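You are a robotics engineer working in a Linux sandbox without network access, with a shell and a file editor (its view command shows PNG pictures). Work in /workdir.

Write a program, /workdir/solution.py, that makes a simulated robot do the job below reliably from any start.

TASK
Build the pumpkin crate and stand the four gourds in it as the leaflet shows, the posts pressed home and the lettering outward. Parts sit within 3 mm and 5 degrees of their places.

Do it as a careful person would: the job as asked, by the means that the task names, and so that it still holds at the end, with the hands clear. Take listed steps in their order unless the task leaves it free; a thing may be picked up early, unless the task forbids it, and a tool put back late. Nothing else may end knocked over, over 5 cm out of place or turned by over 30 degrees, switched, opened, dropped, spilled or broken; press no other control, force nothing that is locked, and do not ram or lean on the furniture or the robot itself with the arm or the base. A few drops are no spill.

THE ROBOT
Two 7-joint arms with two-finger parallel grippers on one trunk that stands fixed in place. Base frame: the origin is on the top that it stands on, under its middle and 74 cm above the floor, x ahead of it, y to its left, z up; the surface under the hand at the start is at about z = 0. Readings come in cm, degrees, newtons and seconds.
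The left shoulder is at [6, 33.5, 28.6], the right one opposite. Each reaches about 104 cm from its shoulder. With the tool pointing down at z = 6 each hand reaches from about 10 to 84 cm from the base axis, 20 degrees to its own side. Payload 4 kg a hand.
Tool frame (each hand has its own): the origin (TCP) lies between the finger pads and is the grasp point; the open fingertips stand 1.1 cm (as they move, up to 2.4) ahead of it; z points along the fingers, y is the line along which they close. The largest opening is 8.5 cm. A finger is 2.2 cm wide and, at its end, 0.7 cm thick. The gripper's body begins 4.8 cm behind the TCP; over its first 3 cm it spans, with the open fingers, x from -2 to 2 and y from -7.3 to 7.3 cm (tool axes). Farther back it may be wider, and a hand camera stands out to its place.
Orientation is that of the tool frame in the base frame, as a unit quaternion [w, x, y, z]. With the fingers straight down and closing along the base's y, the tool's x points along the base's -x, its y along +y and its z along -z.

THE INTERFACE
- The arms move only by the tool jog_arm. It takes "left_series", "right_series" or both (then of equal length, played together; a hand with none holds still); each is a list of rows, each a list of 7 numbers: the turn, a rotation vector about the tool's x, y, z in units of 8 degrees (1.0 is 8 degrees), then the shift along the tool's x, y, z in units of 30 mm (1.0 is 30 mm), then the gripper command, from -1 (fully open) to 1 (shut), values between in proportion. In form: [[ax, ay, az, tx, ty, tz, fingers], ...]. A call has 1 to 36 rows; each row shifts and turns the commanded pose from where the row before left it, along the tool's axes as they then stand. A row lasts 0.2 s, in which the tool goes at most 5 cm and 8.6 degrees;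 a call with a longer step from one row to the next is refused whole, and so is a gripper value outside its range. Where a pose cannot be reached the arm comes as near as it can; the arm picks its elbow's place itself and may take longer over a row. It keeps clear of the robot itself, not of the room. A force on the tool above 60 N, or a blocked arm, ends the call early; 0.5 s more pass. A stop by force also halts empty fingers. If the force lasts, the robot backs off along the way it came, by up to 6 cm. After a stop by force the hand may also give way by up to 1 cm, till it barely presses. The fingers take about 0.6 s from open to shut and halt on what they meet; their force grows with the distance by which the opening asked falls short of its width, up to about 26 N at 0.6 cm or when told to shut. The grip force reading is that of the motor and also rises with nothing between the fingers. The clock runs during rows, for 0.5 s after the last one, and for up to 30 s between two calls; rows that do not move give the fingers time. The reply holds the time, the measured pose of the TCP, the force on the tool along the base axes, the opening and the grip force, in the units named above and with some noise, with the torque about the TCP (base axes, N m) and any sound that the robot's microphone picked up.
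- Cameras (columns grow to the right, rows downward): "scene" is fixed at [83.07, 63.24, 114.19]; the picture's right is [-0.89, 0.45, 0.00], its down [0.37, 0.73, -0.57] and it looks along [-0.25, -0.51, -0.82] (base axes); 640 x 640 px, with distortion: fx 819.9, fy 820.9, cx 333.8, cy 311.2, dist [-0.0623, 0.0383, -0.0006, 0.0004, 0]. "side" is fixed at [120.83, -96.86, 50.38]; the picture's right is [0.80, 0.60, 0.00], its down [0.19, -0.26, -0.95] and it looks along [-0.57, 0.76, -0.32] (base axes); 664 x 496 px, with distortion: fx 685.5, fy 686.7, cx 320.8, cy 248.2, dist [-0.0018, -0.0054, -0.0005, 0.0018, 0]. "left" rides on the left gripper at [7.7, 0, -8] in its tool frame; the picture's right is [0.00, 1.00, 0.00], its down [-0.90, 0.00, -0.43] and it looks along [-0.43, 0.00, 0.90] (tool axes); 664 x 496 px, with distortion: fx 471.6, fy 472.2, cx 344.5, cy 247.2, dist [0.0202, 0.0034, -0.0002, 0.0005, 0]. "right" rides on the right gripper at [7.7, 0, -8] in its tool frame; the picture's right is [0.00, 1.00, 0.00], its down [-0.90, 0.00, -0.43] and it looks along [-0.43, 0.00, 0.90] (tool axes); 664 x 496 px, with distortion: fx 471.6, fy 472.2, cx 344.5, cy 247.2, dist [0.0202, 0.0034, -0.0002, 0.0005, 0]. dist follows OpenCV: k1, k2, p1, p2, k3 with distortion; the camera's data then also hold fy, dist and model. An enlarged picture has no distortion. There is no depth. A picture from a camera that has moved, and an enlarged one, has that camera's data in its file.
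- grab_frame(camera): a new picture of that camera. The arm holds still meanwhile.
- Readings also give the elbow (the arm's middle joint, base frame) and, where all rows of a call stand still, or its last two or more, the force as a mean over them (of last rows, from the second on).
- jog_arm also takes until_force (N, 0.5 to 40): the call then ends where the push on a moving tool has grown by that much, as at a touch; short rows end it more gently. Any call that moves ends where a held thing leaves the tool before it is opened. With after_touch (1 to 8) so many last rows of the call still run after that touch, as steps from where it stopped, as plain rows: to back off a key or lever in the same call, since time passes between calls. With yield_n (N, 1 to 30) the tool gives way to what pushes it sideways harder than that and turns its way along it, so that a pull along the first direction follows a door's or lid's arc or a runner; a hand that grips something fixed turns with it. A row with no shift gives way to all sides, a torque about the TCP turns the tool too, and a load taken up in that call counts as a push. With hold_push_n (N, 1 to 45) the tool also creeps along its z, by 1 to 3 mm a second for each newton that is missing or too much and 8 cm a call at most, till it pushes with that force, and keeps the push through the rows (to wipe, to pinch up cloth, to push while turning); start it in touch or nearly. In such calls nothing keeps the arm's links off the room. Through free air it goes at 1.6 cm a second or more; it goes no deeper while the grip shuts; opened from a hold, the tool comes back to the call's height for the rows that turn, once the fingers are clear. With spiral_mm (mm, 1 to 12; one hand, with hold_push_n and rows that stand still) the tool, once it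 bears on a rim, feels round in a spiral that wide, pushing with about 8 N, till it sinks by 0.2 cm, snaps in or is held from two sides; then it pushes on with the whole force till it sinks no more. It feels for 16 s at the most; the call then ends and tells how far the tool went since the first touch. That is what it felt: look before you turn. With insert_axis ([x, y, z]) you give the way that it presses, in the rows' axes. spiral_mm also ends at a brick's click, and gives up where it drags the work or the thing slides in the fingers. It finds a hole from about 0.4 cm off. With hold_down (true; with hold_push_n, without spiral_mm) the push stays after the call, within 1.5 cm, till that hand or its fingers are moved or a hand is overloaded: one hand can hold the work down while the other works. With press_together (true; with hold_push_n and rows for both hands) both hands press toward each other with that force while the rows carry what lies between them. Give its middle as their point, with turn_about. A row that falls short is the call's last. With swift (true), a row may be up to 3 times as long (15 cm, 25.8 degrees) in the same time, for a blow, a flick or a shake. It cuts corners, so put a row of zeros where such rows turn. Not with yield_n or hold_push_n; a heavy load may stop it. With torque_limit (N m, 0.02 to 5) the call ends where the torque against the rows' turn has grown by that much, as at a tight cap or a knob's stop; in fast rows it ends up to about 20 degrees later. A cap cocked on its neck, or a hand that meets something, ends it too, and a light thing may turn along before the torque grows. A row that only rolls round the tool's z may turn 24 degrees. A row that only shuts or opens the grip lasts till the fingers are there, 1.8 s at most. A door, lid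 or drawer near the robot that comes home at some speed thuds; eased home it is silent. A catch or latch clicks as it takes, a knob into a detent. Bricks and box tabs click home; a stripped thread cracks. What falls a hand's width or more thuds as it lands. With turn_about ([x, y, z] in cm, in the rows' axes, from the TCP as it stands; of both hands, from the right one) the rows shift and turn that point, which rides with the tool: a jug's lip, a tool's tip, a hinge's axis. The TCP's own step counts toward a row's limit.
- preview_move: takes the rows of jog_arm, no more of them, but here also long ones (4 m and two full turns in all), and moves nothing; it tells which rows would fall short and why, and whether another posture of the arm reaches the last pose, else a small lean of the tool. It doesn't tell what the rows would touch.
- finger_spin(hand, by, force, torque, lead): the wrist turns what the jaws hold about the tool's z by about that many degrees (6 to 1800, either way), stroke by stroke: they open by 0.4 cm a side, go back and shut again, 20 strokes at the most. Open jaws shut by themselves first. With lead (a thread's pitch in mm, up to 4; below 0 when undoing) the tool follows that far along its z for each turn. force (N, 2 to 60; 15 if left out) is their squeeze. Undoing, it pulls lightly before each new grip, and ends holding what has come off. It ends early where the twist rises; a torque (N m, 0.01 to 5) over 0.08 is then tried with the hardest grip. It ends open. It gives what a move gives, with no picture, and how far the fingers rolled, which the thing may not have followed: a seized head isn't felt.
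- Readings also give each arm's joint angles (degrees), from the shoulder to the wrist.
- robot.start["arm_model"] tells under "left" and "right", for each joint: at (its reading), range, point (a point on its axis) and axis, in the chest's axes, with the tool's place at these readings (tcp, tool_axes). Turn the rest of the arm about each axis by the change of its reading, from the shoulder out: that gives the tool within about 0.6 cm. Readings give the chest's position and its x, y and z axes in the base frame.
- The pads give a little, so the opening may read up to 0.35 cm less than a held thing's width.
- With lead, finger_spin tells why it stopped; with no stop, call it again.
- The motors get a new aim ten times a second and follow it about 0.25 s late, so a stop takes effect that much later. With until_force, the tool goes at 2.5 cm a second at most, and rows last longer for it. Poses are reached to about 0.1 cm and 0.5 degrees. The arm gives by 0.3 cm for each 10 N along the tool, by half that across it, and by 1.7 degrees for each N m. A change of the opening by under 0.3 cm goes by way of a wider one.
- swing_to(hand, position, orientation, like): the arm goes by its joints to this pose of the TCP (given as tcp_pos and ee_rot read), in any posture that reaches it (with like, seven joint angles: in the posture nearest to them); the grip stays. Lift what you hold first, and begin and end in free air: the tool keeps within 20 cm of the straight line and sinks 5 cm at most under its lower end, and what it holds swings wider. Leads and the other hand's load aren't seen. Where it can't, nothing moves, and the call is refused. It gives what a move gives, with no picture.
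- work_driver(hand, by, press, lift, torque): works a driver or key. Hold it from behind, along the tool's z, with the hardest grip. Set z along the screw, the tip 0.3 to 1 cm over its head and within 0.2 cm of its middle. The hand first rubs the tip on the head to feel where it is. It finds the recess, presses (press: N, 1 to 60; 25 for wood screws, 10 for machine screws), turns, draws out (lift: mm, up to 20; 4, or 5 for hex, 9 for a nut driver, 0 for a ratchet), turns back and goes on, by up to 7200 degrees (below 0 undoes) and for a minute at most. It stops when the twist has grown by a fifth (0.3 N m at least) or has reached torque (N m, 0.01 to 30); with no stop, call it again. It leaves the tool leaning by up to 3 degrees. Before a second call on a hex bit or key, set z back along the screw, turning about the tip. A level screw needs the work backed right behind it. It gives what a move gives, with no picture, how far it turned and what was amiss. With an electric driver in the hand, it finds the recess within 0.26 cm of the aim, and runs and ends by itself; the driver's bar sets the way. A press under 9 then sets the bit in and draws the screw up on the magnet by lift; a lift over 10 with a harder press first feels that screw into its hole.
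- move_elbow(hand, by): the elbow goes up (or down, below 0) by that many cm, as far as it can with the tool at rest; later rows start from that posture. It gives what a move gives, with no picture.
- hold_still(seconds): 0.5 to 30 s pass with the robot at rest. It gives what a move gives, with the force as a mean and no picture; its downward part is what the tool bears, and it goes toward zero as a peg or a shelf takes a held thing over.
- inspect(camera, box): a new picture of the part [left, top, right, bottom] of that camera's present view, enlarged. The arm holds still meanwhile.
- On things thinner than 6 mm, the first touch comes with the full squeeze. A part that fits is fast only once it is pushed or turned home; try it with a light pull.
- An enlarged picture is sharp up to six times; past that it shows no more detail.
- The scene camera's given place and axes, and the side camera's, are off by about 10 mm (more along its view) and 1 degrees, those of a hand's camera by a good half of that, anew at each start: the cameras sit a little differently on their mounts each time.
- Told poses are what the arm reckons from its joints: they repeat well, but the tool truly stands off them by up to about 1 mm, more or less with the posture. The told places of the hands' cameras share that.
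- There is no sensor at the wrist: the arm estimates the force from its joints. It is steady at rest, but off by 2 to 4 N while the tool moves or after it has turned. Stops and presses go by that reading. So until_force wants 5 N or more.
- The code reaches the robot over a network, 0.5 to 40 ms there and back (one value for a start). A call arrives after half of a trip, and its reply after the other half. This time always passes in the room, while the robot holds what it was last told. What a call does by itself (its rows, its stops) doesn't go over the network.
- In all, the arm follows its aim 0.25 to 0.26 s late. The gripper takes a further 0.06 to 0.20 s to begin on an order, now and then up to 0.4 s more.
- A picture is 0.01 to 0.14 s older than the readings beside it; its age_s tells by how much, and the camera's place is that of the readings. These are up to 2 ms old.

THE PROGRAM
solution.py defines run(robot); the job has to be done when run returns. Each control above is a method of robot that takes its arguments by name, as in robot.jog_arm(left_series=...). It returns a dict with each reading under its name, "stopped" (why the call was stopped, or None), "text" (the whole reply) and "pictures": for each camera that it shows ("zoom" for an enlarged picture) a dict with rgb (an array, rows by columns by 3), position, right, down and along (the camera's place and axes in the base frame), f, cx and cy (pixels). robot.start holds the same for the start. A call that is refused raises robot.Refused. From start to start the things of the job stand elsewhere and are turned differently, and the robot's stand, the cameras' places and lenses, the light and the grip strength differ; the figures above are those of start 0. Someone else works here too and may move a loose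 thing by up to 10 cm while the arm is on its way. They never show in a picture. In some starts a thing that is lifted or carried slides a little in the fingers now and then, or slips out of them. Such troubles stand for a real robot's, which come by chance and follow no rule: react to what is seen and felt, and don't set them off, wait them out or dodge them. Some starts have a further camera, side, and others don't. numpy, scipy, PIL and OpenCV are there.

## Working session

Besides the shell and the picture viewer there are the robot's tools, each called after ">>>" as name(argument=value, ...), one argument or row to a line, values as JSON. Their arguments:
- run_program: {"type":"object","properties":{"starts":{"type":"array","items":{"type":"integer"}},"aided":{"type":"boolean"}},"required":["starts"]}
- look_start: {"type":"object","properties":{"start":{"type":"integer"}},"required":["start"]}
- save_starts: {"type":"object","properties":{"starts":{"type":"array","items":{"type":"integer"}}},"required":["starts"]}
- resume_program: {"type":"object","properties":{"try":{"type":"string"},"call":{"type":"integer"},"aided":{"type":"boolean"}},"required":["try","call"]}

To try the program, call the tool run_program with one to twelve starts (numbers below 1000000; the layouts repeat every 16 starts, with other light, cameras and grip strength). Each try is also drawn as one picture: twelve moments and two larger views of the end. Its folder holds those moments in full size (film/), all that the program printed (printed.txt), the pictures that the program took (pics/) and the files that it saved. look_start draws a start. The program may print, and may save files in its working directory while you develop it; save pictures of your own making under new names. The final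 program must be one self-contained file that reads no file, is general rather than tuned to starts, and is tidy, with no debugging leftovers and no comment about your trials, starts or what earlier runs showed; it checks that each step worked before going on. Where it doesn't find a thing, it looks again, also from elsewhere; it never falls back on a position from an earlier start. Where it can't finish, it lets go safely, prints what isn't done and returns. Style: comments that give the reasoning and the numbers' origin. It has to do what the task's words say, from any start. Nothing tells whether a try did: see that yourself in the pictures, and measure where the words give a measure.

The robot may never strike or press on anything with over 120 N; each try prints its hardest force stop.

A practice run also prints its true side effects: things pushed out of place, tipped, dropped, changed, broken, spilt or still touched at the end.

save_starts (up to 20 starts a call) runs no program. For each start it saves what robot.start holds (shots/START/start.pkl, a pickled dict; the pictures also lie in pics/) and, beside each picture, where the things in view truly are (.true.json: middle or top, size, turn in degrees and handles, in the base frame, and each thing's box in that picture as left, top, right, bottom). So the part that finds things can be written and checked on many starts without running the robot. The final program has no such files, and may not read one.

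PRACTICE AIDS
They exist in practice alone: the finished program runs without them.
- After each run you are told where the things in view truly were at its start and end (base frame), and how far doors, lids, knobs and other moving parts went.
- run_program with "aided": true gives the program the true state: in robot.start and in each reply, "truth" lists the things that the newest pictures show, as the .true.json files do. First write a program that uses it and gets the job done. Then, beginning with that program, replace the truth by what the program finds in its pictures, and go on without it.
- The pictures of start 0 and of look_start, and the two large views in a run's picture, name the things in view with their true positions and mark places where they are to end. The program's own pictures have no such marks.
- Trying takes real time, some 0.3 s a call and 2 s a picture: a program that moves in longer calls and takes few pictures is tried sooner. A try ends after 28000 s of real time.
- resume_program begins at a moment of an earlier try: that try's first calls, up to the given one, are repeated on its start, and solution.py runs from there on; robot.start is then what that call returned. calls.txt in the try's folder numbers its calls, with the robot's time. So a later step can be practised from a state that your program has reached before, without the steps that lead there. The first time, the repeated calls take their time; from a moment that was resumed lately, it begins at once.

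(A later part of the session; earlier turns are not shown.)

```bash
cd /workdir && sed -n 1,420p solution.py
```

```text
"""Builds the pumpkin crate and stands the four gourds in it.

The leaflet's order is: posts, end panels, plain slats, lettered slats, gourds.
Everything is measured with the hand cameras, by fitting the known edges of the
parts to the pictures. The left hand sets the posts and gourds. The right hand
threads the walls into their grooves while the left one's camera looks on. A part
that slips, or isn't where it was, is searched for, stood up and fetched again.
"""

import copy
import functools
import itertools

import cv2
import numpy as np
from scipy import fft, ndimage
from scipy.optimize import least_squares
from scipy.spatial.transform import Rotation

# ---------------------------------------------------------------- frames
# A pose is a 4 x 4 matrix; lengths are in cm and angles in degrees.


def pose(at=(0, 0, 0), yaw=0.0, pitch=0.0, roll=0.0):
    T = np.eye(4)
    T[:3, :3] = Rotation.from_euler("ZYX", [yaw, pitch, roll], degrees=True).as_matrix()
    T[:3, 3] = at
    return T


def twist(d):
    """The pose of a shift d[:3] and a rotation vector d[3:]."""
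    T = np.eye(4)
    T[:3, :3] = Rotation.from_rotvec(d[3:], degrees=True).as_matrix()
    T[:3, 3] = d[:3]
    return T


def untwist(T):
    return np.r_[T[:3, 3], Rotation.from_matrix(T[:3, :3]).as_rotvec(degrees=True)]


def inv(T):
    return np.linalg.inv(T)


def apply(T, points):
    return np.asarray(points, float) @ T[:3, :3].T + T[:3, 3]


def shifted(T, by):
    """T moved along the base's axes."""
    return pose(by) @ T


def about(point, turn):
    """The same turn, about this point."""
    return pose(point) @ turn @ inv(pose(point))


def heading(T):
    return np.degrees(np.arctan2(T[1, 0], T[0, 0]))


def slant(direction):
    """The angle between a unit vector and straight up."""
    return np.degrees(np.arccos(np.clip(direction[2], -1, 1)))


def wrap(angle, period=360.0):
    return (angle + period / 2) % period - period / 2


def unit(v):
    return v / np.maximum(np.linalg.norm(v, axis=-1, keepdims=True), 1e-9)


def gap(A, B):
    """Distance and angle between two poses."""
    d = untwist(inv(A) @ B)
    return np.linalg.norm(d[:3]), np.linalg.norm(d[3:])


# ---------------------------------------------------------------- models


class Shape:
    """Points along a thing's edges, to be matched with edges in a picture, and
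    boxes that stand for its bulk, to tell what it hides."""

    def __init__(self, bevel=0.0):
        self.bevel = bevel
        self.faint_creases = True  # an edge between two faces in view may hardly show
        self.boxes = []
        self.edges = np.zeros((0, 13))  # point, tangent, two face normals, kind

    def line(self, a, b, face1, face2, kind=0, step=0.3):
        """Kind 0 is a solid's edge. Kind 1 is a rim on a face (face1 is that
        face) whose side toward face2 is the darker one."""
        a, b = np.array(a, float), np.array(b, float)
        length = np.linalg.norm(b - a)
        margin = min(0.12 / length, 0.3)  # corners are blurred and rounded
        count = max(2, round(length / step))
        rows = [np.r_[a + t * (b - a), (b - a) / length, face1, face2, kind]
                for t in np.linspace(margin, 1 - margin, count)]
        self.edges = np.vstack([self.edges, rows])

    def prism(self, outline, low, high, step, upright_step):
        """An upright solid; its outline runs anticlockwise."""
        corners = np.c_[np.array(outline, float), np.zeros(len(outline))]
        along = unit(np.roll(corners, -1, 0) - corners)
        out = np.cross(along, UP)
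        for i, (a, b) in enumerate(zip(corners, np.roll(corners, -1, 0))):
            self.line(a + high * UP, b + high * UP, UP, out[i], step=step)
            self.line(a + low * UP, b + low * UP, -UP, out[i], step=step)
            if np.cross(along[i - 1], along[i])[2] > 0:
                self.line(a + low * UP, a + high * UP, out[i - 1], out[i], step=upright_step)

    def rim(self, outline, step=0.3, dark_inside=True):
        corners = np.c_[np.array(outline, float), np.zeros(len(outline))]
        for a, b in zip(corners, np.roll(corners, -1, 0)):
            inward = np.cross(UP, unit(b - a))
            self.line(a, b, UP, inward if dark_inside else -inward, 1, step)
        return self

    def ring(self, middle, radius, count=36):
        angles = np.linspace(0, 2 * np.pi, count, endpoint=False)
        out = np.c_[np.cos(angles), np.sin(angles), 0 * angles]
        rows = np.c_[np.r_[middle, 0] + radius * out, np.cross(UP, out),
                     np.tile(UP, (count, 1)), -out, np.ones(count)]
        self.edges = np.vstack([self.edges, rows])

    def box(self, low, high):
        self.boxes.append((np.array(low, float), np.array(high, float)))
        return self

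    def add(self, other, T):
        """Take in another shape that stands square to this one."""
        e = other.edges.copy()
        self.bevel = max(self.bevel, other.bevel)
        e[:, :3] = apply(T, e[:, :3])
        for k in (3, 6, 9):
            e[:, k:k + 3] = e[:, k:k + 3] @ T[:3, :3].T
        self.edges = np.vstack([self.edges, e])
        for box in other.boxes:
            corners = apply(T, box)
            self.box(corners.min(0), corners.max(0))
        return self

    def edges_from(self, eye):
        """Straight edges are the same from every viewpoint."""
        return self.edges

    def upper(self, T):
        """The shape without the edges that are underneath when it lies at T: those merge
        with its shadow. The creases between lit tops and shaded sides show well."""
        shape = copy.copy(self)
        shape.edges = self.edges[(self.edges[:, 6:9] + self.edges[:, 9:12]) @ T[2, :3] > -0.5]
        shape.faint_creases = False
        return shape

    def tops(self):
        """The corners of each level face that it shows from above."""
        return [[(x, y, high[2]) for x, y in rectangle(*(high - low)[:2], (high + low) / 2)]
                for low, high in self.boxes]

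    def hides(self, T, eye, points):
        """Which points lie behind this shape, standing at T, as seen from eye."""
        back = inv(T)
        start = apply(back, eye)
        ray = apply(back, points) - start
        ray[np.abs(ray) < 1e-9] = 1e-9
        hidden = np.zeros(len(points), bool)
        for low, high in self.boxes:
            a, b = (low - start) / ray, (high - start) / ray
            enter, leave = np.minimum(a, b).max(1), np.maximum(a, b).min(1)
            hidden |= (enter < leave) & (enter < 1) & (leave > 0)
        return hidden


class GourdShape(Shape):
    """A gourd's body as a smooth barrel, origin in the middle of its foot. Its
    outline slides over the surface, so it is worked out for each viewpoint."""

    RADIUS, WAIST, HALF, POWER = 2.31, 3.3, 3.7, 2.44

    def edges_from(self, eye):
        t = np.linspace(-1, 1, 81)
        radius = self.RADIUS * (1 - np.abs(t) ** self.POWER) ** (1 / self.POWER)
        height = np.maximum(self.WAIST + self.HALF * t, 0)
        sight = self.WAIST * UP - eye
        ray = unit(sight)
        first = unit(np.cross(ray, np.eye(3)[np.abs(ray).argmin()]))
        angles = np.linspace(0, 2 * np.pi, 60, endpoint=False)[:, None]
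        around = np.cos(angles) * first + np.sin(angles) * np.cross(ray, first)
        out = unit(around - ray * self.RADIUS / np.linalg.norm(sight))
        k = (np.linalg.norm(out[:, :2], axis=1)[:, None] * radius + out[:, 2:] * height).argmax(1)
        point = np.c_[unit(out[:, :2]) * radius[k, None], height[k]]
        return np.c_[point, np.cross(ray, around), unit(eye - point), -out, np.ones(len(point))]

    def tops(self):
        """Steps that enclose the ribs and the crooked stem."""
        return [[apply(pose(yaw=angle), (radius, 0, z)) for angle in range(0, 360, 30)]
                for radius, z in ((2.5, 5.2), (2.1, 6.3), (1.5, 7.0), (0.7, 8.3))]

    def hides(self, T, eye, points):
        scale = 0.96 * np.array([self.RADIUS, self.RADIUS, self.WAIST])
        start = (apply(inv(T), eye) - self.WAIST * UP) / scale
        ray = (apply(inv(T), points) - self.WAIST * UP) / scale - start
        t = np.clip(-(ray @ start) / (ray ** 2).sum(1), 0, 1)
        return np.linalg.norm(start + t[:, None] * ray, axis=1) < 1


UP = np.array([0.0, 0.0, 1.0])
QUARTERS = [(1, 1), (-1, 1), (-1, -1), (1, -1)]


def rectangle(length, width, middle=(0, 0)):
    return [(middle[0] + a * length / 2, middle[1] + b * width / 2) for a, b in QUARTERS]


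# The kit's measures, read off enlarged pictures of its parts.
FLOOR_TOP = 1.8
SOCKETS = [(9.8 * a, 5.8 * b) for a, b in QUARTERS]
SOCKET_WIDTH = 1.26
SEATS = [(4.3 * a, 2.7 * b) for a, b in QUARTERS]
SEAT_RADIUS = 2.03
SEAT_DEPTH = 0.4
POST_WIDTH, POST_HEIGHT = 2.2, 6.8
TENON_WIDTH, TENON_LENGTH = 1.2, 1.2
GROOVE_WIDTH, CORE_WIDTH = 0.7, 1.1
THICKNESS, CHAMFER = 0.6, 0.18
BOARD_LENGTH = 30.0
LEAFLET_FOOT = 30.0  # in x, with a margin
# The paints against the wood around them: log(red / green), log(blue / green).
PAINTS = {"orange": (0.42, -0.52), "green": (-0.31, 0.08), "teal": (-0.6, 0.2)}


def floor_shape(open_sockets):
    """Origin in the middle of the top face, x along the length."""
    shape = Shape()
    for middle in open_sockets:
        shape.rim(rectangle(SOCKET_WIDTH, SOCKET_WIDTH, middle), step=0.15)
    for middle in SEATS:
        shape.ring(middle, SEAT_RADIUS)
    return shape.box((-11.3, -7.3, -FLOOR_TOP), (11.3, 7.3, -0.1))


def post_shape():
    """Origin in the middle of the shoulder that comes to rest on the floor."""
    h, g, c = POST_WIDTH / 2, GROOVE_WIDTH / 2, CORE_WIDTH / 2
    side = [(h, -h), (h, -g), (c, -g), (c, g), (h, g)]
    outline = [apply(pose(yaw=90 * k), (x, y, 0))[:2] for k in range(4) for x, y in side]
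    shape = Shape(bevel=0.07)
    shape.prism(outline, 0, POST_HEIGHT, 0.15, 0.25)
    shape.box((-c, -c, 0), (c, c, POST_HEIGHT))
    for a, b in QUARTERS:
        legs = np.array([(a * g, b * g, 0), (a * h, b * h, POST_HEIGHT)])
        shape.box(legs.min(0), legs.max(0))
    return shape


def plate_shape(length, height):
    """A slat or end panel: origin in the middle of the lower edge, x along it."""
    x, c = length / 2, CHAMFER
    flat = Shape(bevel=0.05)
    flat.prism([(c - x, 0), (x - c, 0), (x, c), (x, height - c), (x - c, height), (c - x, height),
                (-x, height - c), (-x, c)], -THICKNESS / 2, THICKNESS / 2, 0.3, 0.07)
    flat.box((-x, c, -THICKNESS / 2), (x, height - c, THICKNESS / 2))
    flat.box((c - x, 0, -THICKNESS / 2), (x - c, height, THICKNESS / 2))
    return Shape().add(flat, pose(roll=90))


def peg_shape(width, low, high):
    """A post's tenon or a gourd's stem, in the frame of its part."""
    shape = Shape(bevel=0.1)
    shape.prism(rectangle(width, width), low, high, 0.12, 0.12)
    return shape.box((-width / 2, -width / 2, low), (width / 2, width / 2, high))


def handle_shape():
    """The straight rims of the hand hole near an end panel's top, on both faces."""
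    shape = Shape(bevel=0.05)
    for side, (z, inward) in itertools.product((1, -1), ((3.6, UP), (5.0, -UP))):
        y = side * THICKNESS / 2
        shape.line((-1.7, y, z), (1.7, y, z), (0, side, 0), inward, step=0.15)
    for low, high in ((0, 3.6), (5.0, 6.0)):
        shape.box((-2.4, -THICKNESS / 2, low), (2.4, THICKNESS / 2, high))
    return shape


def board_shape(width, thickness):
    """A kit board, paler than the table; origin on its top, x along its length."""
    shape = Shape()
    shape.rim(rectangle(BOARD_LENGTH, width), step=0.6, dark_inside=False)
    return shape.box((-BOARD_LENGTH / 2, -width / 2, -thickness), (BOARD_LENGTH / 2, width / 2, -0.1))


def leaflet_shape():
    """Steps that enclose the leaflet, which leans back between the crate and the robot."""
    shape = Shape()
    for z in range(3, 28, 3):
        shape.box((5, -24, 0), (LEAFLET_FOOT + 1.5 - 0.55 * z, 24, z))
    return shape


def finger_reach(opening):
    """How far the fingertips stand ahead of the TCP: 2.4 shut, 1.1 wide open."""
    return 2.4 - 1.3 * (opening / 8.5) ** 2.5


def finger_shape(opening):
    """Pads, fingers, knuckles and links in the tool's frame, as the other hand's camera shows them."""
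    tip, y = finger_reach(opening), opening / 2
    shape = Shape()
    for s in (1, -1):
        for x, thick, back, front in ((1.15, 0.8, 4.0, -0.05), (1.05, 1.5, 4.2, 0.5),
                                      (1.5, 3.3, 5.6, 3.8), (2.0, 7.2 - y, 9.5, 5.2)):
            ys = sorted((s * y, s * (y + thick)))
            shape.box((-x, ys[0], tip - back), (x, ys[1], tip - front))
    return shape


def hand_points(opening):
    """Points all through the hand and wrist, in the tool's frame, close enough
    together that no part fits between them."""
    shape = finger_shape(opening)
    shape.box((-2, -4.5, -8), (2, 4.5, -4.8)).box((-4, -4.5, -15), (4, 4.5, -8))  # palm, motor
    shape.box((4, -2.5, -12.5), (10.5, 2.5, -6.8))                                # camera
    shape.box((-4.5, -4.5, -35), (4.5, 4.5, -15)).box((4.5, -4.5, -20), (9, 4.5, -15))  # wrist
    grids = [np.meshgrid(*(np.linspace(a, b, int((b - a) / spacing) + 2) for a, b in zip(low, high)))
             for low, high in shape.boxes for spacing in [np.clip((high - low).min() / 5, 0.4, 1.0)]]
    return np.vstack([np.stack(grid, -1).reshape(-1, 3) for grid in grids])


class Relief:
    """How high the known things stand over each spot of the table, with their
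    sides widened by a margin."""

    CELL, CORNER, SIZE = 0.1, np.array([0, -80]), np.array([900, 1600])

    def __init__(self, things, margin):
        heights = np.zeros(self.SIZE[::-1], np.float32)
        tops = [apply(T, top) for shape, T in things for top in shape.tops()]
        for top in sorted(tops, key=lambda top: top[:, 2].max()):
            cv2.fillConvexPoly(heights, self.cells(top).astype(np.int32), top[:, 2].max())
        width = 2 * round(margin / self.CELL) + 1
        self.heights = cv2.dilate(heights, cv2.getStructuringElement(cv2.MORPH_ELLIPSE, (width, width)))

    def cells(self, points):
        return np.clip(np.rint((points[..., :2] - self.CORNER) / self.CELL), 0, self.SIZE - 1).astype(int)

    def over(self, points):
        """How far each point lies above it."""
        cells = self.cells(points)
        return points[..., 2] - self.heights[cells[..., 1], cells[..., 0]]

    def hits(self, eye, rays):
        """Where rays that go down from the eye meet it; no part is over 11 cm high."""
        points = eye + rays[:, None] * ((np.linspace(11, 0, 111) - eye[2]) / rays[:, 2:])[..., None]
        return points[np.arange(len(rays)), (self.over(points) < 0.05).argmax(1)]


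# ---------------------------------------------------------------- pictures


class View:
    """A picture with its camera's pose: `told` as given, `camera` as calibrated."""

    def __init__(self, picture):
        self.rgb = picture["rgb"].astype(np.float32)
        self.told = np.eye(4)
        axes = np.column_stack([picture[k] for k in ("right", "down", "along")])
        self.told[:3, :3] = Rotation.from_matrix(axes).as_matrix()
        self.told[:3, 3] = picture["position"]
        self.focal = np.array([picture["f"], picture.get("fy", picture["f"])])
        self.centre = np.array([picture["cx"], picture["cy"]])
        self.dist = np.array(picture.get("dist", np.zeros(5)), float)
        self.size = np.array(self.rgb.shape[1::-1])
        self.camera = self.told
        self.tool = None      # the tool's pose, for a hand's camera
        self.in_front = []    # (shape, pose) of what hides the scene: the fingers

    @property
    def eye(self):
        return self.camera[:3, 3]

    def pixels(self, local):
        """Pixels of points given in the camera's frame."""
        xy = np.clip(local[..., :2] / np.maximum(local[..., 2:], 0.1), -3, 3)
        x, y = xy[..., 0], xy[..., 1]
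        k1, k2, p1, p2, k3 = self.dist
        r2 = x * x + y * y
        radial = 1 + r2 * (k1 + r2 * (k2 + r2 * k3))
        bent = np.stack([x * radial + 2 * p1 * x * y + p2 * (r2 + 2 * x * x),
                         y * radial + p1 * (r2 + 2 * y * y) + 2 * p2 * x * y], -1)
        return bent * self.focal + self.centre

    def project(self, points):
        return self.pixels(apply(inv(self.camera), points))

    def rays(self, pixels):
        K = np.array([[self.focal[0], 0, self.centre[0]], [0, self.focal[1], self.centre[1]], [0, 0, 1]])
        xy = cv2.undistortPoints(np.array(pixels, float).reshape(-1, 1, 2), K, self.dist)[:, 0]
        return unit(np.c_[xy, np.ones(len(xy))]) @ self.camera[:3, :3].T

    def on_plane(self, pixels, height):
        rays = self.rays(pixels)
        return self.eye + rays * ((height - self.eye[2]) / rays[:, 2:])

    def inside(self, pixels, margin=3):
        return np.all((pixels >= margin) & (pixels <= self.size - 1 - margin), axis=-1)

    def sample(self, pixels, image=None):
        at = pixels.astype(np.float32).reshape(len(pixels), -1, 2)
        image = self.rgb if image is None else image
        got = cv2.remap(image, at, None, cv2.INTER_LINEAR, borderMode=cv2.BORDER_REPLICATE)
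        return got.reshape(pixels.shape[:-1] + image.shape[2:])

    def tint(self, colour):
```

>>> run_program(
  starts=[400,401,402,403,404,405,406,407,408,409,410,411],
)

```text
start 400: the program ran to its end; ended at 760 s after 424 calls; force stops 0; side effects: none; picture: runs/030_start400/film.png
truly, at the start (base frame, cm): crate floor middle [47.4, -0.5, 0.9], turned 83.0 degrees; plain slat middle [64.3, -31.2, 2.0], turned 80.0 degrees; lettered slat middle [54.5, -29.5, 2.0], turned 80.0 degrees; crate end panel middle [44.6, -27.8, 3.5], turned 80.0 degrees; plain slat middle [59.4, -30.4, 2.0], turned 80.0 degrees; lettered slat middle [49.6, -28.7, 2.0], turned 80.0 degrees; crate end panel middle [39.7, -27.0, 3.5], turned 80.0 degrees; resin gourd middle [50.7, 20.4, 6.0], turned 87.0 degrees; resin gourd middle [51.2, 29.4, 6.0], turned 157.0 degrees; resin gourd middle [42.2, 20.9, 6.0], turned -133.0 degrees; resin gourd middle [42.7, 29.9, 6.0], turned -63.0 degrees; grooved corner post middle [65.2, 19.6, 4.6], turned 87.0 degrees; grooved corner post middle [65.7, 28.6, 4.6], turned 87.0 degrees; grooved corner post middle [58.7, 19.9, 4.6], turned 87.0 degrees; grooved corner post middle [59.2, 28.9, 4.6], turned 87.0 degrees; slotted slat board middle [52.0, -29.1, 0.8], turned 80.0 degrees
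truly, at the end (base frame, cm): crate floor middle [47.5, -0.1, 0.9], turned 83.0 degrees; plain slat middle [41.7, 0.6, 3.3], turned 83.0 degrees; lettered slat middle [41.7, 0.7, 6.3], turned -97.0 degrees; crate end panel middle [48.7, 9.7, 4.8], turned 173.0 degrees; plain slat middle [53.3, -0.7, 3.3], turned 83.0 degrees; lettered slat middle [53.3, -0.7, 6.3], turned 83.0 degrees; crate end panel middle [46.3, -9.8, 4.8], turned 173.0 degrees; resin gourd middle [44.3, -4.0, 5.5], turned 80.0 degrees; resin gourd middle [49.7, -4.7, 5.5], turned 149.0 degrees; resin gourd middle [45.4, 4.5, 5.5], turned -140.0 degrees; resin gourd middle [50.6, 3.9, 5.5], turned -71.0 degrees; grooved corner post middle [54.4, 9.0, 4.6], turned 83.0 degrees; grooved corner post middle [42.9, 10.4, 4.6], turned 83.0 degrees; grooved corner post middle [52.0, -10.5, 4.6], turned 83.0 degrees; grooved corner post middle [40.5, -9.1, 4.6], turned 83.0 degrees; slotted slat board middle [52.1, -29.1, 0.8], turned 80.0 degrees
Done: the crate is built and the gourds stand in it.

start 401: the program ran to its end; ended at 944 s after 495 calls; force stops 0; side effects: none; picture: runs/030_start401/film.png
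truly, at the start (base frame, cm): crate floor middle [46.2, -0.5, 0.9], turned 102.0 degrees; plain slat middle [63.6, -26.4, 2.0], turned 91.0 degrees; lettered slat middle [53.6, -26.6, 2.0], turned 91.0 degrees; crate end panel middle [43.6, -26.8, 3.5], turned 91.0 degrees; plain slat middle [58.6, -26.5, 2.0], turned 91.0 degrees; lettered slat middle [48.6, -26.7, 2.0], turned 91.0 degrees; crate end panel middle [38.6, -26.8, 3.5], turned 91.0 degrees; resin gourd middle [48.5, 20.0, 6.0], turned 90.0 degrees; resin gourd middle [48.5, 29.0, 6.0], turned 160.0 degrees; resin gourd middle [40.0, 20.0, 6.0], turned -130.0 degrees; resin gourd middle [40.0, 29.0, 6.0], turned -60.0 degrees; grooved corner post middle [63.0, 20.0, 4.6], turned 90.0 degrees; grooved corner post middle [63.0, 29.0, 4.6], turned 90.0 degrees; grooved corner post middle [56.5, 20.0, 4.6], turned 90.0 degrees; grooved corner post middle [56.5, 29.0, 4.6], turned 90.0 degrees; crate post board middle [51.0, 24.5, 0.9], turned 90.0 degrees
truly, at the end (base frame, cm): crate floor middle [46.1, -0.1, 0.9], turned 101.0 degrees; plain slat middle [40.4, -1.2, 3.3], turned 102.0 degrees; lettered slat middle [40.5, -1.2, 6.3], turned -79.0 degrees; crate end panel middle [44.2, 9.5, 4.8], turned -168.0 degrees; plain slat middle [51.8, 1.1, 3.3], turned 102.0 degrees; lettered slat middle [51.8, 1.1, 6.3], turned 101.0 degrees; crate end panel middle [48.1, -9.7, 4.8], turned -168.0 degrees; resin gourd middle [44.3, -4.8, 5.5], turned 102.0 degrees; resin gourd middle [49.7, -3.7, 5.5], turned 177.0 degrees; resin gourd middle [42.7, 3.6, 5.5], turned -119.0 degrees; resin gourd middle [47.9, 4.7, 5.5], turned -45.0 degrees; grooved corner post middle [49.9, 10.7, 4.6], turned 101.0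 degrees; grooved corner post middle [38.5, 8.4, 4.6], turned 102.0 degrees; grooved corner post middle [53.8, -8.5, 4.6], turned 102.0 degrees; grooved corner post middle [42.4, -10.9, 4.6], turned 101.0 degrees; slotted slat board middle [51.3, -26.6, 0.8], turned 91.0 degrees
Setback: the left arm was stopped in row 10 (left hand): the held thing left the tool; the commanded pose is now the measured one
Setback: the right arm was stopped in row 1 (right hand): the held thing left the tool; the commanded pose is now the measured one
Done: the crate is built and the gourds stand in it.

start 402: the program ran to its end; ended at 748 s after 420 calls; force stops 0; side effects: none; picture: runs/030_start402/film.png
truly, at the start (base frame, cm): crate floor middle [43.0, -5.2, 0.9], turned 81.0 degrees; plain slat middle [58.1, -31.3, 2.0], turned 90.0 degrees; lettered slat middle [48.1, -31.2, 2.0], turned 90.0 degrees; crate end panel middle [38.1, -31.2, 3.5], turned 90.0 degrees; plain slat middle [53.1, -31.2, 2.0], turned 90.0 degrees; lettered slat middle [43.1, -31.2, 2.0], turned 90.0 degrees; crate end panel middle [33.1, -31.2, 3.5], turned 90.0 degrees; resin gourd middle [44.4, 19.6, 6.0], turned 90.0 degrees; resin gourd middle [44.4, 28.6, 6.0], turned 160.0 degrees; resin gourd middle [35.9, 19.6, 6.0], turned -130.0 degrees; resin gourd middle [35.8, 28.6, 6.0], turned -60.0 degrees; grooved corner post middle [58.9, 19.7, 4.6], turned 90.0 degrees; grooved corner post middle [58.8, 28.7, 4.6], turned 90.0 degrees; grooved corner post middle [52.4, 19.7, 4.6], turned 90.0 degrees; grooved corner post middle [52.3, 28.7, 4.6], turned 90.0 degrees; slotted slat board middle [45.6, -31.2, 0.8], turned 90.0 degrees
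truly, at the end (base frame, cm): crate floor middle [43.0, -5.1, 0.9], turned 81.0 degrees; plain slat middle [37.3, -4.2, 3.3], turned 81.0 degrees; lettered slat middle [37.3, -4.2, 6.3], turned -99.0 degrees; crate end panel middle [44.6, 4.5, 4.8], turned 171.0 degrees; plain slat middle [48.7, -6.0, 3.3], turned 81.0 degrees; lettered slat middle [48.8, -6.0, 6.3], turned 81.0 degrees; crate end panel middle [41.5, -14.8, 4.8], turned 171.0 degrees; resin gourd middle [39.7, -9.0, 5.5], turned 81.0 degrees; resin gourd middle [45.1, -9.8, 5.5], turned -179.0 degrees; resin gourd middle [41.1, -0.5, 5.5], turned -140.0 degrees; resin gourd middle [46.3, -1.2, 5.5], turned -69.0 degrees; grooved corner post middle [50.3, 3.7, 4.6], turned 81.0 degrees; grooved corner post middle [38.8, 5.5, 4.6], turned 81.0 degrees; grooved corner post middle [47.2, -15.7, 4.6], turned 81.0 degrees; grooved corner post middle [35.7, -13.9, 4.6], turned 81.0 degrees; slotted slat board middle [45.6, -31.2, 0.8], turned 90.0 degrees
Done: the crate is built and the gourds stand in it.

start 403: the program ran to its end; ended at 841 s after 457 calls; force stops 0; side effects: none; picture: runs/030_start403/film.png
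truly, at the start (base frame, cm): crate floor middle [47.9, 0.3, 0.9], turned 88.0 degrees; plain slat middle [63.7, -34.3, 2.0], turned 72.0 degrees; lettered slat middle [54.2, -31.2, 2.0], turned 72.0 degrees; crate end panel middle [44.6, -28.1, 3.5], turned 72.0 degrees; plain slat middle [58.9, -32.7, 2.0], turned 72.0 degrees; lettered slat middle [49.4, -29.7, 2.0], turned 72.0 degrees; crate end panel middle [39.9, -26.6, 3.5], turned 72.0 degrees; resin gourd middle [48.7, 20.4, 6.0], turned 98.0 degrees; resin gourd middle [47.6, 29.4, 6.0], turned 168.0 degrees; resin gourd middle [40.3, 19.4, 6.0], turned -122.0 degrees; resin gourd middle [39.1, 28.3, 6.0], turned -52.0 degrees; grooved corner post middle [63.1, 22.4, 4.6], turned 98.0 degrees; grooved corner post middle [61.9, 31.3, 4.6], turned 98.0 degrees; grooved corner post middle [56.6, 21.5, 4.6], turned 98.0 degrees; grooved corner post middle [55.5, 30.5, 4.6], turned 98.0 degrees; crate post board middle [50.6, 25.3, 0.9], turned 98.0 degrees
truly, at the end (base frame, cm): crate floor middle [47.9, 0.5, 0.9], turned 88.0 degrees; plain slat middle [42.1, 0.7, 3.3], turned 89.0 degrees; lettered slat middle [42.1, 0.6, 6.3], turned -92.0 degrees; crate end panel middle [48.2, 10.3, 4.8], turned 178.0 degrees; plain slat middle [53.7, 0.3, 3.3], turned 88.0 degrees; lettered slat middle [53.7, 0.3, 6.3], turned 89.0 degrees; crate end panel middle [47.7, -9.4, 4.8], turned 178.0 degrees; resin gourd middle [45.0, -3.8, 5.5], turned 96.0 degrees; resin gourd middle [50.5, -3.8, 5.5], turned 166.0 degrees; resin gourd middle [45.4, 4.8, 5.5], turned -124.0 degrees; resin gourd middle [50.6, 4.7, 5.5], turned -54.0 degrees; grooved corner post middle [54.0, 10.1, 4.6], turned 89.0 degrees; grooved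 corner post middle [42.4, 10.4, 4.6], turned 88.0 degrees; grooved corner post middle [53.4, -9.5, 4.6], turned 88.0 degrees; grooved corner post middle [41.8, -9.2, 4.6], turned 88.0 degrees; slotted slat board middle [51.9, -30.5, 0.8], turned 72.0 degrees
Setback: the left arm was stopped in row 12 (left hand): the held thing left the tool; the commanded pose is now the measured one
Done: the crate is built and the gourds stand in it.

start 404: the program ran to its end; ended at 760 s after 420 calls; force stops 0; side effects: none; picture: runs/030_start404/film.png
truly, at the start (base frame, cm): crate floor middle [39.2, 4.6, 0.9], turned 90.0 degrees; plain slat middle [59.8, -25.8, 2.0], turned 91.0 degrees; lettered slat middle [49.8, -26.0, 2.0], turned 91.0 degrees; crate end panel middle [39.8, -26.1, 3.5], turned 91.0 degrees; plain slat middle [54.8, -25.9, 2.0], turned 91.0 degrees; lettered slat middle [44.8, -26.0, 2.0], turned 91.0 degrees; crate end panel middle [34.8, -26.2, 3.5], turned 91.0 degrees; resin gourd middle [46.8, 25.0, 6.0], turned 102.0 degrees; resin gourd middle [44.9, 33.9, 6.0], turned 172.0 degrees; resin gourd middle [38.5, 23.3, 6.0], turned -118.0 degrees; resin gourd middle [36.6, 32.1, 6.0], turned -48.0 degrees; grooved corner post middle [61.0, 28.1, 4.6], turned 102.0 degrees; grooved corner post middle [59.1, 36.9, 4.6], turned 102.0 degrees; grooved corner post middle [54.6, 26.7, 4.6], turned 102.0 degrees; grooved corner post middle [52.7, 35.5, 4.6], turned 102.0 degrees; slotted slat board middle [47.3, -26.0, 0.8], turned 91.0 degrees
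truly, at the end (base frame, cm): crate floor middle [39.1, 5.0, 0.9], turned 91.0 degrees; plain slat middle [33.3, 4.9, 3.3], turned 91.0 degrees; lettered slat middle [33.3, 4.9, 6.3], turned -89.0 degrees; crate end panel middle [39.0, 14.8, 4.8], turned -179.0 degrees; plain slat middle [45.0, 5.1, 3.3], turned 91.0 degrees; lettered slat middle [44.9, 5.1, 6.3], turned 91.0 degrees; crate end panel middle [39.2, -4.9, 4.8], turned -180.0 degrees; resin gourd middle [36.4, 0.6, 5.5], turned 103.0 degrees; resin gourd middle [41.9, 0.7, 5.5], turned 173.0 degrees; resin gourd middle [36.4, 9.3, 5.5], turned -118.0 degrees; resin gourd middle [41.7, 9.3, 5.5], turned -48.0 degrees; grooved corner post middle [44.8, 14.8, 4.6], turned 91.0 degrees; grooved corner post middle [33.2, 14.7, 4.6], turned 91.0 degrees; grooved corner post middle [45.0, -4.8, 4.6], turned 91.0 degrees; grooved corner post middle [33.4, -4.9, 4.6], turned 90.0 degrees; crate post board middle [48.3, 30.0, 0.9], turned 102.0 degrees
Done: the crate is built and the gourds stand in it.

start 405: the program ran to its end; ended at 750 s after 426 calls; force stops 0; side effects: none; picture: runs/030_start405/film.png
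truly, at the start (base frame, cm): crate floor middle [44.8, -0.6, 0.9], turned 91.0 degrees; plain slat middle [63.5, -28.3, 2.0], turned 94.0 degrees; lettered slat middle [53.6, -29.1, 2.0], turned 94.0 degrees; crate end panel middle [43.6, -29.8, 3.5], turned 94.0 degrees; plain slat middle [58.5, -28.7, 2.0], turned 94.0 degrees; lettered slat middle [48.6, -29.4, 2.0], turned 94.0 degrees; crate end panel middle [38.6, -30.2, 3.5], turned 94.0 degrees; resin gourd middle [50.2, 20.0, 6.0], turned 93.0 degrees; resin gourd middle [49.7, 29.1, 6.0], turned 163.0 degrees; resin gourd middle [41.7, 19.7, 6.0], turned -127.0 degrees; resin gourd middle [41.2, 28.6, 6.0], turned -57.0 degrees; grooved corner post middle [64.6, 20.9, 4.6], turned 93.0 degrees; grooved corner post middle [64.1, 29.9, 4.6], turned 93.0 degrees; grooved corner post middle [58.1, 20.5, 4.6], turned 93.0 degrees; grooved corner post middle [57.6, 29.5, 4.6], turned 93.0 degrees; slotted slat board middle [51.1, -29.3, 0.8], turned 94.0 degrees
truly, at the end (base frame, cm): crate floor middle [44.7, -0.2, 0.9], turned 90.0 degrees; plain slat middle [38.9, -0.2, 3.3], turned 90.0 degrees; lettered slat middle [38.9, -0.2, 6.3], turned -90.0 degrees; crate end panel middle [44.7, 9.6, 4.8], turned -180.0 degrees; plain slat middle [50.6, -0.2, 3.3], turned 90.0 degrees; lettered slat middle [50.6, -0.1, 6.3], turned 90.0 degrees; crate end panel middle [44.8, -10.0, 4.8], turned -180.0 degrees; resin gourd middle [42.0, -4.5, 5.5], turned 95.0 degrees; resin gourd middle [47.5, -4.5, 5.5], turned 164.0 degrees; resin gourd middle [42.1, 4.0, 5.5], turned -127.0 degrees; resin gourd middle [47.3, 4.1, 5.5], turned -56.0 degrees; grooved corner post middle [50.5, 9.6, 4.6], turned 91.0 degrees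; grooved corner post middle [38.9, 9.6, 4.6], turned 90.0 degrees; grooved corner post middle [50.6, -10.0, 4.6], turned 90.0 degrees; grooved corner post middle [39.0, -10.0, 4.6], turned 90.0 degrees; slotted slat board middle [51.1, -29.2, 0.8], turned 94.0 degrees
Done: the crate is built and the gourds stand in it.

start 406: the program ran to its end; ended at 1105 s after 567 calls; force stops 0; side effects: none; picture: runs/030_start406/film.png
truly, at the start (base frame, cm): crate floor middle [42.7, -1.3, 0.9], turned 99.0 degrees; plain slat middle [58.1, -30.0, 2.0], turned 86.0 degrees; lettered slat middle [48.2, -29.3, 2.0], turned 86.0 degrees; crate end panel middle [38.2, -28.6, 3.5], turned 86.0 degrees; plain slat middle [53.2, -29.6, 2.0], turned 86.0 degrees; lettered slat middle [43.2, -28.9, 2.0], turned 86.0 degrees; crate end panel middle [33.2, -28.2, 3.5], turned 86.0 degrees; resin gourd middle [43.7, 20.2, 6.0], turned 98.0 degrees; resin gourd middle [42.4, 29.2, 6.0], turned 168.0 degrees; resin gourd middle [35.3, 19.1, 6.0], turned -122.0 degrees; resin gourd middle [33.9, 28.0, 6.0], turned -52.0 degrees; grooved corner post middle [58.0, 22.4, 4.6], turned 98.0 degrees; grooved corner post middle [56.7, 31.3, 4.6], turned 98.0 degrees; grooved corner post middle [51.6, 21.4, 4.6], turned 98.0 degrees; grooved corner post middle [50.3, 30.3, 4.6], turned 98.0 degrees; crate post board middle [45.5, 25.1, 0.9], turned 98.0 degrees
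truly, at the end (base frame, cm): crate floor middle [42.8, -1.3, 0.9], turned 100.0 degrees; plain slat middle [37.1, -2.3, 3.3], turned 100.0 degrees; lettered slat middle [37.0, -2.3, 6.3], turned -80.0 degrees; crate end panel middle [41.1, 8.4, 4.8], turned -170.0 degrees; plain slat middle [48.5, -0.3, 3.3], turned 100.0 degrees; lettered slat middle [48.5, -0.3, 6.3], turned 100.0 degrees; crate end panel middle [44.5, -11.0, 4.8], turned -170.0 degrees; resin gourd middle [40.8, -6.1, 5.5], turned 108.0 degrees; resin gourd middle [46.2, -5.1, 5.5], turned 178.0 degrees; resin gourd middle [39.4, 2.5, 5.5], turned -176.0 degrees; resin gourd middle [44.7, 3.3, 5.5], turned -42.0 degrees; grooved corner post middle [46.8, 9.3, 4.6], turned 99.0 degrees; grooved corner post middle [35.4, 7.4, 4.6], turned 100.0 degrees; grooved corner post middle [50.2, -10.0, 4.6], turned 100.0 degrees; grooved corner post middle [38.7, -12.0, 4.6], turned 99.0 degrees; slotted slat board middle [45.5, -29.1, 0.8], turned 86.0 degrees
Setback: the left arm was stopped in row 8 (left hand): the held thing left the tool; the commanded pose is now the measured one
Setback: the right arm was stopped in row 8 (right hand): the held thing left the tool; the commanded pose is now the measured one
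Setback: the left arm was stopped in row 8 (left hand): the held thing left the tool; the commanded pose is now the measured one
Done: the crate is built and the gourds stand in it.

start 407: the program ran to its end; ended at 1030 s after 510 calls; force stops 0; side effects: none; picture: runs/030_start407/film.png
truly, at the start (base frame, cm): crate floor middle [47.3, -1.7, 0.9], turned 57.0 degrees; plain slat middle [64.0, -30.9, 2.0], turned 92.0 degrees; lettered slat middle [54.0, -31.3, 2.0], turned 92.0 degrees; crate end panel middle [44.0, -31.6, 3.5], turned 92.0 degrees; plain slat middle [59.0, -31.1, 2.0], turned 92.0 degrees; lettered slat middle [49.0, -31.4, 2.0], turned 92.0 degrees; crate end panel middle [39.0, -31.7, 3.5], turned 92.0 degrees; resin gourd middle [48.7, 20.0, 6.0], turned 84.0 degrees; resin gourd middle [49.7, 29.0, 6.0], turned 154.0 degrees; resin gourd middle [40.3, 21.0, 6.0], turned -136.0 degrees; resin gourd middle [41.2, 29.9, 6.0], turned -66.0 degrees; grooved corner post middle [63.2, 18.6, 4.6], turned 84.0 degrees; grooved corner post middle [64.1, 27.6, 4.6], turned 84.0 degrees; grooved corner post middle [56.7, 19.3, 4.6], turned 84.0 degrees; grooved corner post middle [57.6, 28.2, 4.6], turned 84.0 degrees; slotted slat board middle [51.5, -31.3, 0.8], turned 92.0 degrees
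truly, at the end (base frame, cm): crate floor middle [47.4, -1.3, 0.9], turned 57.0 degrees; plain slat middle [42.6, 1.9, 3.3], turned 57.0 degrees; lettered slat middle [42.6, 1.9, 6.3], turned -123.0 degrees; crate end panel middle [52.7, 7.0, 4.8], turned 147.0 degrees; plain slat middle [52.3, -4.4, 3.3], turned -123.0 degrees; lettered slat middle [52.3, -4.4, 6.3], turned 57.0 degrees; crate end panel middle [42.1, -9.5, 4.8], turned 147.0 degrees; resin gourd middle [42.8, -3.5, 5.5], turned 52.0 degrees; resin gourd middle [47.4, -6.4, 5.5], turned 121.0 degrees; resin gourd middle [47.5, 3.7, 5.5], turned -168.0 degrees; resin gourd middle [52.0, 0.9, 5.5], turned -98.0 degrees; grooved corner post middle [57.6, 3.8, 4.6], turned 57.0 degrees; grooved corner post middle [47.8, 10.1, 4.6], turned 57.0 degrees; grooved corner post middle [47.0, -12.7, 4.6], turned 57.0 degrees; grooved corner post middle [37.2, -6.4, 4.6], turned 57.0 degrees; slotted slat board middle [51.7, -31.3, 0.8], turned 92.0 degrees
Setback: the right arm was stopped in row 7 (right hand): the held thing left the tool; the commanded pose is now the measured one
Done: the crate is built and the gourds stand in it.

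start 408: the program ran to its end; ended at 753 s after 425 calls; force stops 0; side effects: none; picture: runs/030_start408/film.png
truly, at the start (base frame, cm): crate floor middle [47.9, -10.1, 0.9], turned 96.0 degrees; plain slat middle [64.3, -34.6, 2.0], turned 96.0 degrees; lettered slat middle [54.3, -35.7, 2.0], turned 96.0 degrees; crate end panel middle [44.4, -36.7, 3.5], turned 96.0 degrees; plain slat middle [59.3, -35.1, 2.0], turned 96.0 degrees; lettered slat middle [49.3, -36.2, 2.0], turned 96.0 degrees; crate end panel middle [39.4, -37.2, 3.5], turned 96.0 degrees; resin gourd middle [50.3, 15.3, 6.0], turned 85.0 degrees; resin gourd middle [51.1, 24.3, 6.0], turned 155.0 degrees; resin gourd middle [41.9, 16.1, 6.0], turned -135.0 degrees; resin gourd middle [42.6, 25.0, 6.0], turned -65.0 degrees; grooved corner post middle [64.8, 14.2, 4.6], turned 85.0 degrees; grooved corner post middle [65.5, 23.1, 4.6], turned 85.0 degrees; grooved corner post middle [58.3, 14.7, 4.6], turned 85.0 degrees; grooved corner post middle [59.1, 23.7, 4.6], turned 85.0 degrees; slotted slat board middle [51.8, -35.9, 0.8], turned 96.0 degrees
truly, at the end (base frame, cm): crate floor middle [47.6, -9.9, 0.9], turned 96.0 degrees; plain slat middle [41.8, -10.5, 3.3], turned 97.0 degrees; lettered slat middle [41.8, -10.5, 6.3], turned -84.0 degrees; crate end panel middle [46.5, -0.2, 4.8], turned -174.0 degrees; plain slat middle [53.4, -9.2, 3.3], turned 96.0 degrees; lettered slat middle [53.4, -9.2, 6.3], turned 96.0 degrees; crate end panel middle [48.7, -19.6, 4.8], turned -174.0 degrees; resin gourd middle [45.4, -14.5, 5.5], turned 92.0 degrees; resin gourd middle [50.8, -13.9, 5.5], turned 161.0 degrees; resin gourd middle [44.5, -6.0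, 5.5], turned -129.0 degrees; resin gourd middle [49.8, -5.3, 5.5], turned -59.0 degrees; grooved corner post middle [52.3, 0.5, 4.6], turned 96.0 degrees; grooved corner post middle [40.8, -0.8, 4.6], turned 96.0 degrees; grooved corner post middle [54.5, -19.0, 4.6], turned 96.0 degrees; grooved corner post middle [42.9, -20.3, 4.6], turned 96.0 degrees; slotted slat board middle [51.8, -35.9, 0.8], turned 96.0 degrees
Done: the crate is built and the gourds stand in it.

start 409: the program ran to its end; ended at 879 s after 456 calls; force stops 0; side effects: none; picture: runs/030_start409/film.png
truly, at the start (base frame, cm): crate floor middle [47.9, -2.9, 0.9], turned 94.0 degrees; plain slat middle [62.9, -28.9, 2.0], turned 87.0 degrees; lettered slat middle [52.9, -28.3, 2.0], turned 87.0 degrees; crate end panel middle [42.9, -27.8, 3.5], turned 87.0 degrees; plain slat middle [57.9, -28.6, 2.0], turned 87.0 degrees; lettered slat middle [47.9, -28.0, 2.0], turned 87.0 degrees; crate end panel middle [37.9, -27.5, 3.5], turned 87.0 degrees; resin gourd middle [50.6, 19.9, 6.0], turned 97.0 degrees; resin gourd middle [49.6, 28.9, 6.0], turned 167.0 degrees; resin gourd middle [42.2, 19.0, 6.0], turned -123.0 degrees; resin gourd middle [41.0, 27.9, 6.0], turned -53.0 degrees; grooved corner post middle [65.0, 21.7, 4.6], turned 97.0 degrees; grooved corner post middle [63.9, 30.6, 4.6], turned 97.0 degrees; grooved corner post middle [58.5, 20.9, 4.6], turned 97.0 degrees; grooved corner post middle [57.5, 29.8, 4.6], turned 97.0 degrees; crate post board middle [52.5, 24.7, 0.9], turned 97.0 degrees
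truly, at the end (base frame, cm): crate floor middle [47.8, -2.6, 0.9], turned 95.0 degrees; plain slat middle [42.1, -3.0, 3.3], turned 95.0 degrees; lettered slat middle [42.1, -3.0, 6.3], turned -85.0 degrees; crate end panel middle [47.1, 7.2, 4.8], turned -176.0 degrees; plain slat middle [53.7, -2.1, 3.3], turned 95.0 degrees; lettered slat middle [53.6, -2.1, 6.3], turned 94.0 degrees; crate end panel middle [48.6, -12.4, 4.8], turned -175.0 degrees; resin gourd middle [45.5, -7.1, 5.5], turned 101.0 degrees; resin gourd middle [50.9, -6.6, 5.5], turned 173.0 degrees; resin gourd middle [44.8, 1.5, 5.5], turned -118.0 degrees; resin gourd middle [50.1, 1.9, 5.5], turned -48.0 degrees; grooved corner post middle [52.8, 7.6, 4.6], turned 94.0 degrees; grooved corner post middle [41.3, 6.7, 4.6], turned 94.0 degrees; grooved corner post middle [54.4, -11.9, 4.6], turned 95.0 degrees; grooved corner post middle [42.8, -12.8, 4.6], turned 94.0 degrees; slotted slat board middle [50.5, -28.2, 0.8], turned 87.0 degrees
Setback: the green gourd is not where it was
Done: the crate is built and the gourds stand in it.

start 410: the program ran to its end; ended at 756 s after 422 calls; force stops 0; side effects: none; picture: runs/030_start410/film.png
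truly, at the start (base frame, cm): crate floor middle [42.7, -5.5, 0.9], turned 96.0 degrees; plain slat middle [59.2, -35.9, 2.0], turned 89.0 degrees; lettered slat middle [49.2, -35.6, 2.0], turned 89.0 degrees; crate end panel middle [39.2, -35.4, 3.5], turned 89.0 degrees; plain slat middle [54.2, -35.7, 2.0], turned 89.0 degrees; lettered slat middle [44.2, -35.5, 2.0], turned 89.0 degrees; crate end panel middle [34.2, -35.3, 3.5], turned 89.0 degrees; resin gourd middle [43.9, 14.7, 6.0], turned 87.0 degrees; resin gourd middle [44.5, 23.7, 6.0], turned 157.0 degrees; resin gourd middle [35.5, 15.3, 6.0], turned -133.0 degrees; resin gourd middle [36.0, 24.3, 6.0], turned -63.0 degrees; grooved corner post middle [58.4, 13.9, 4.6], turned 87.0 degrees; grooved corner post middle [58.9, 22.9, 4.6], turned 87.0 degrees; grooved corner post middle [51.9, 14.3, 4.6], turned 87.0 degrees; grooved corner post middle [52.4, 23.3, 4.6], turned 87.0 degrees; slotted slat board middle [46.7, -35.6, 0.8], turned 89.0 degrees
truly, at the end (base frame, cm): crate floor middle [42.5, -5.3, 0.9], turned 96.0 degrees; plain slat middle [36.7, -5.8, 3.3], turned 96.0 degrees; lettered slat middle [36.7, -5.9, 6.3], turned -84.0 degrees; crate end panel middle [41.5, 4.5, 4.8], turned -174.0 degrees; plain slat middle [48.2, -4.6, 3.3], turned 96.0 degrees; lettered slat middle [48.3, -4.7, 6.3], turned 96.0 degrees; crate end panel middle [43.5, -15.0, 4.8], turned -174.0 degrees; resin gourd middle [40.3, -9.9, 5.5], turned 93.0 degrees; resin gourd middle [45.7, -9.3, 5.5], turned -167.0 degrees; resin gourd middle [39.4, -1.3, 5.5], turned -128.0 degrees; resin gourd middle [44.6, -0.7, 5.5], turned -26.0 degrees; grooved corner post middle [47.2, 5.1, 4.6], turned 96.0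 degrees; grooved corner post middle [35.7, 3.9, 4.6], turned 96.0 degrees; grooved corner post middle [49.3, -14.4, 4.6], turned 96.0 degrees; grooved corner post middle [37.7, -15.6, 4.6], turned 96.0 degrees; slotted slat board middle [46.8, -35.6, 0.8], turned 89.0 degrees
Done: the crate is built and the gourds stand in it.

start 411: the program ran to its end; ended at 958 s after 485 calls; force stops 0; side effects: none; picture: runs/030_start411/film.png
truly, at the start (base frame, cm): crate floor middle [45.2, 10.1, 0.9], turned 106.0 degrees; plain slat middle [64.2, -19.5, 2.0], turned 89.0 degrees; lettered slat middle [54.2, -19.3, 2.0], turned 89.0 degrees; crate end panel middle [44.2, -19.1, 3.5], turned 89.0 degrees; plain slat middle [59.2, -19.4, 2.0], turned 89.0 degrees; lettered slat middle [49.2, -19.2, 2.0], turned 89.0 degrees; crate end panel middle [39.2, -18.9, 3.5], turned 89.0 degrees; resin gourd middle [49.7, 30.4, 6.0], turned 92.0 degrees; resin gourd middle [49.3, 39.4, 6.0], turned 162.0 degrees; resin gourd middle [41.2, 30.1, 6.0], turned -128.0 degrees; resin gourd middle [40.8, 39.1, 6.0], turned -58.0 degrees; grooved corner post middle [64.1, 31.0, 4.6], turned 92.0 degrees; grooved corner post middle [63.8, 40.0, 4.6], turned 92.0 degrees; grooved corner post middle [57.6, 30.8, 4.6], turned 92.0 degrees; grooved corner post middle [57.3, 39.7, 4.6], turned 92.0 degrees; crate post board middle [52.0, 35.0, 0.9], turned 92.0 degrees
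truly, at the end (base frame, cm): crate floor middle [45.0, 10.3, 0.9], turned 107.0 degrees; plain slat middle [39.4, 8.7, 3.3], turned 107.0 degrees; lettered slat middle [39.4, 8.6, 6.3], turned -73.0 degrees; crate end panel middle [42.2, 19.6, 4.8], turned -163.0 degrees; plain slat middle [50.5, 12.0, 3.3], turned 106.0 degrees; lettered slat middle [50.6, 12.0, 6.3], turned 107.0 degrees; crate end panel middle [47.8, 0.9, 4.8], turned -163.0 degrees; resin gourd middle [43.6, 5.4, 5.5], turned 110.0 degrees; resin gourd middle [48.9, 6.9, 5.5], turned 174.0 degrees; resin gourd middle [41.2, 13.6, 5.5], turned -111.0 degrees; resin gourd middle [46.2, 15.2, 5.5], turned -41.0 degrees; grooved corner post middle [47.7, 21.4, 4.6], turned 107.0 degrees; grooved corner post middle [36.6, 18.0, 4.6], turned 107.0 degrees; grooved corner post middle [53.4, 2.6, 4.6], turned 106.0 degrees; grooved corner post middle [42.3, -0.8, 4.6], turned 107.0 degrees; crate post board middle [52.0, 35.0, 0.9], turned 92.0 degrees
Setback: the right arm was stopped in row 9 (right hand): the held thing left the tool; the commanded pose is now the measured one
Setback: the green gourd is not where it was
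Done: the crate is built and the gourds stand in it.
```

```bash
cd /workdir && cp solution.py solution_final_030.py && ls runs/030_start407 && ls runs/030_start407/film | head -20 && cat runs/030_start407/printed.txt && grep -l "truly" -r runs/030_start407 | head
```

```text
calls.txt
film
film.png
pics
printed.txt
solution.py
00_0s.png
01_39s.png
02_88s.png
03_114s.png
04_169s.png
05_236s.png
06_332s.png
07_464s.png
08_672s.png
09_789s.png
10_922s.png
11_1030s.png
Setback: the right arm was stopped in row 7 (right hand): the held thing left the tool; the commanded pose is now the measured one
Done: the crate is built and the gourds stand in it.
```

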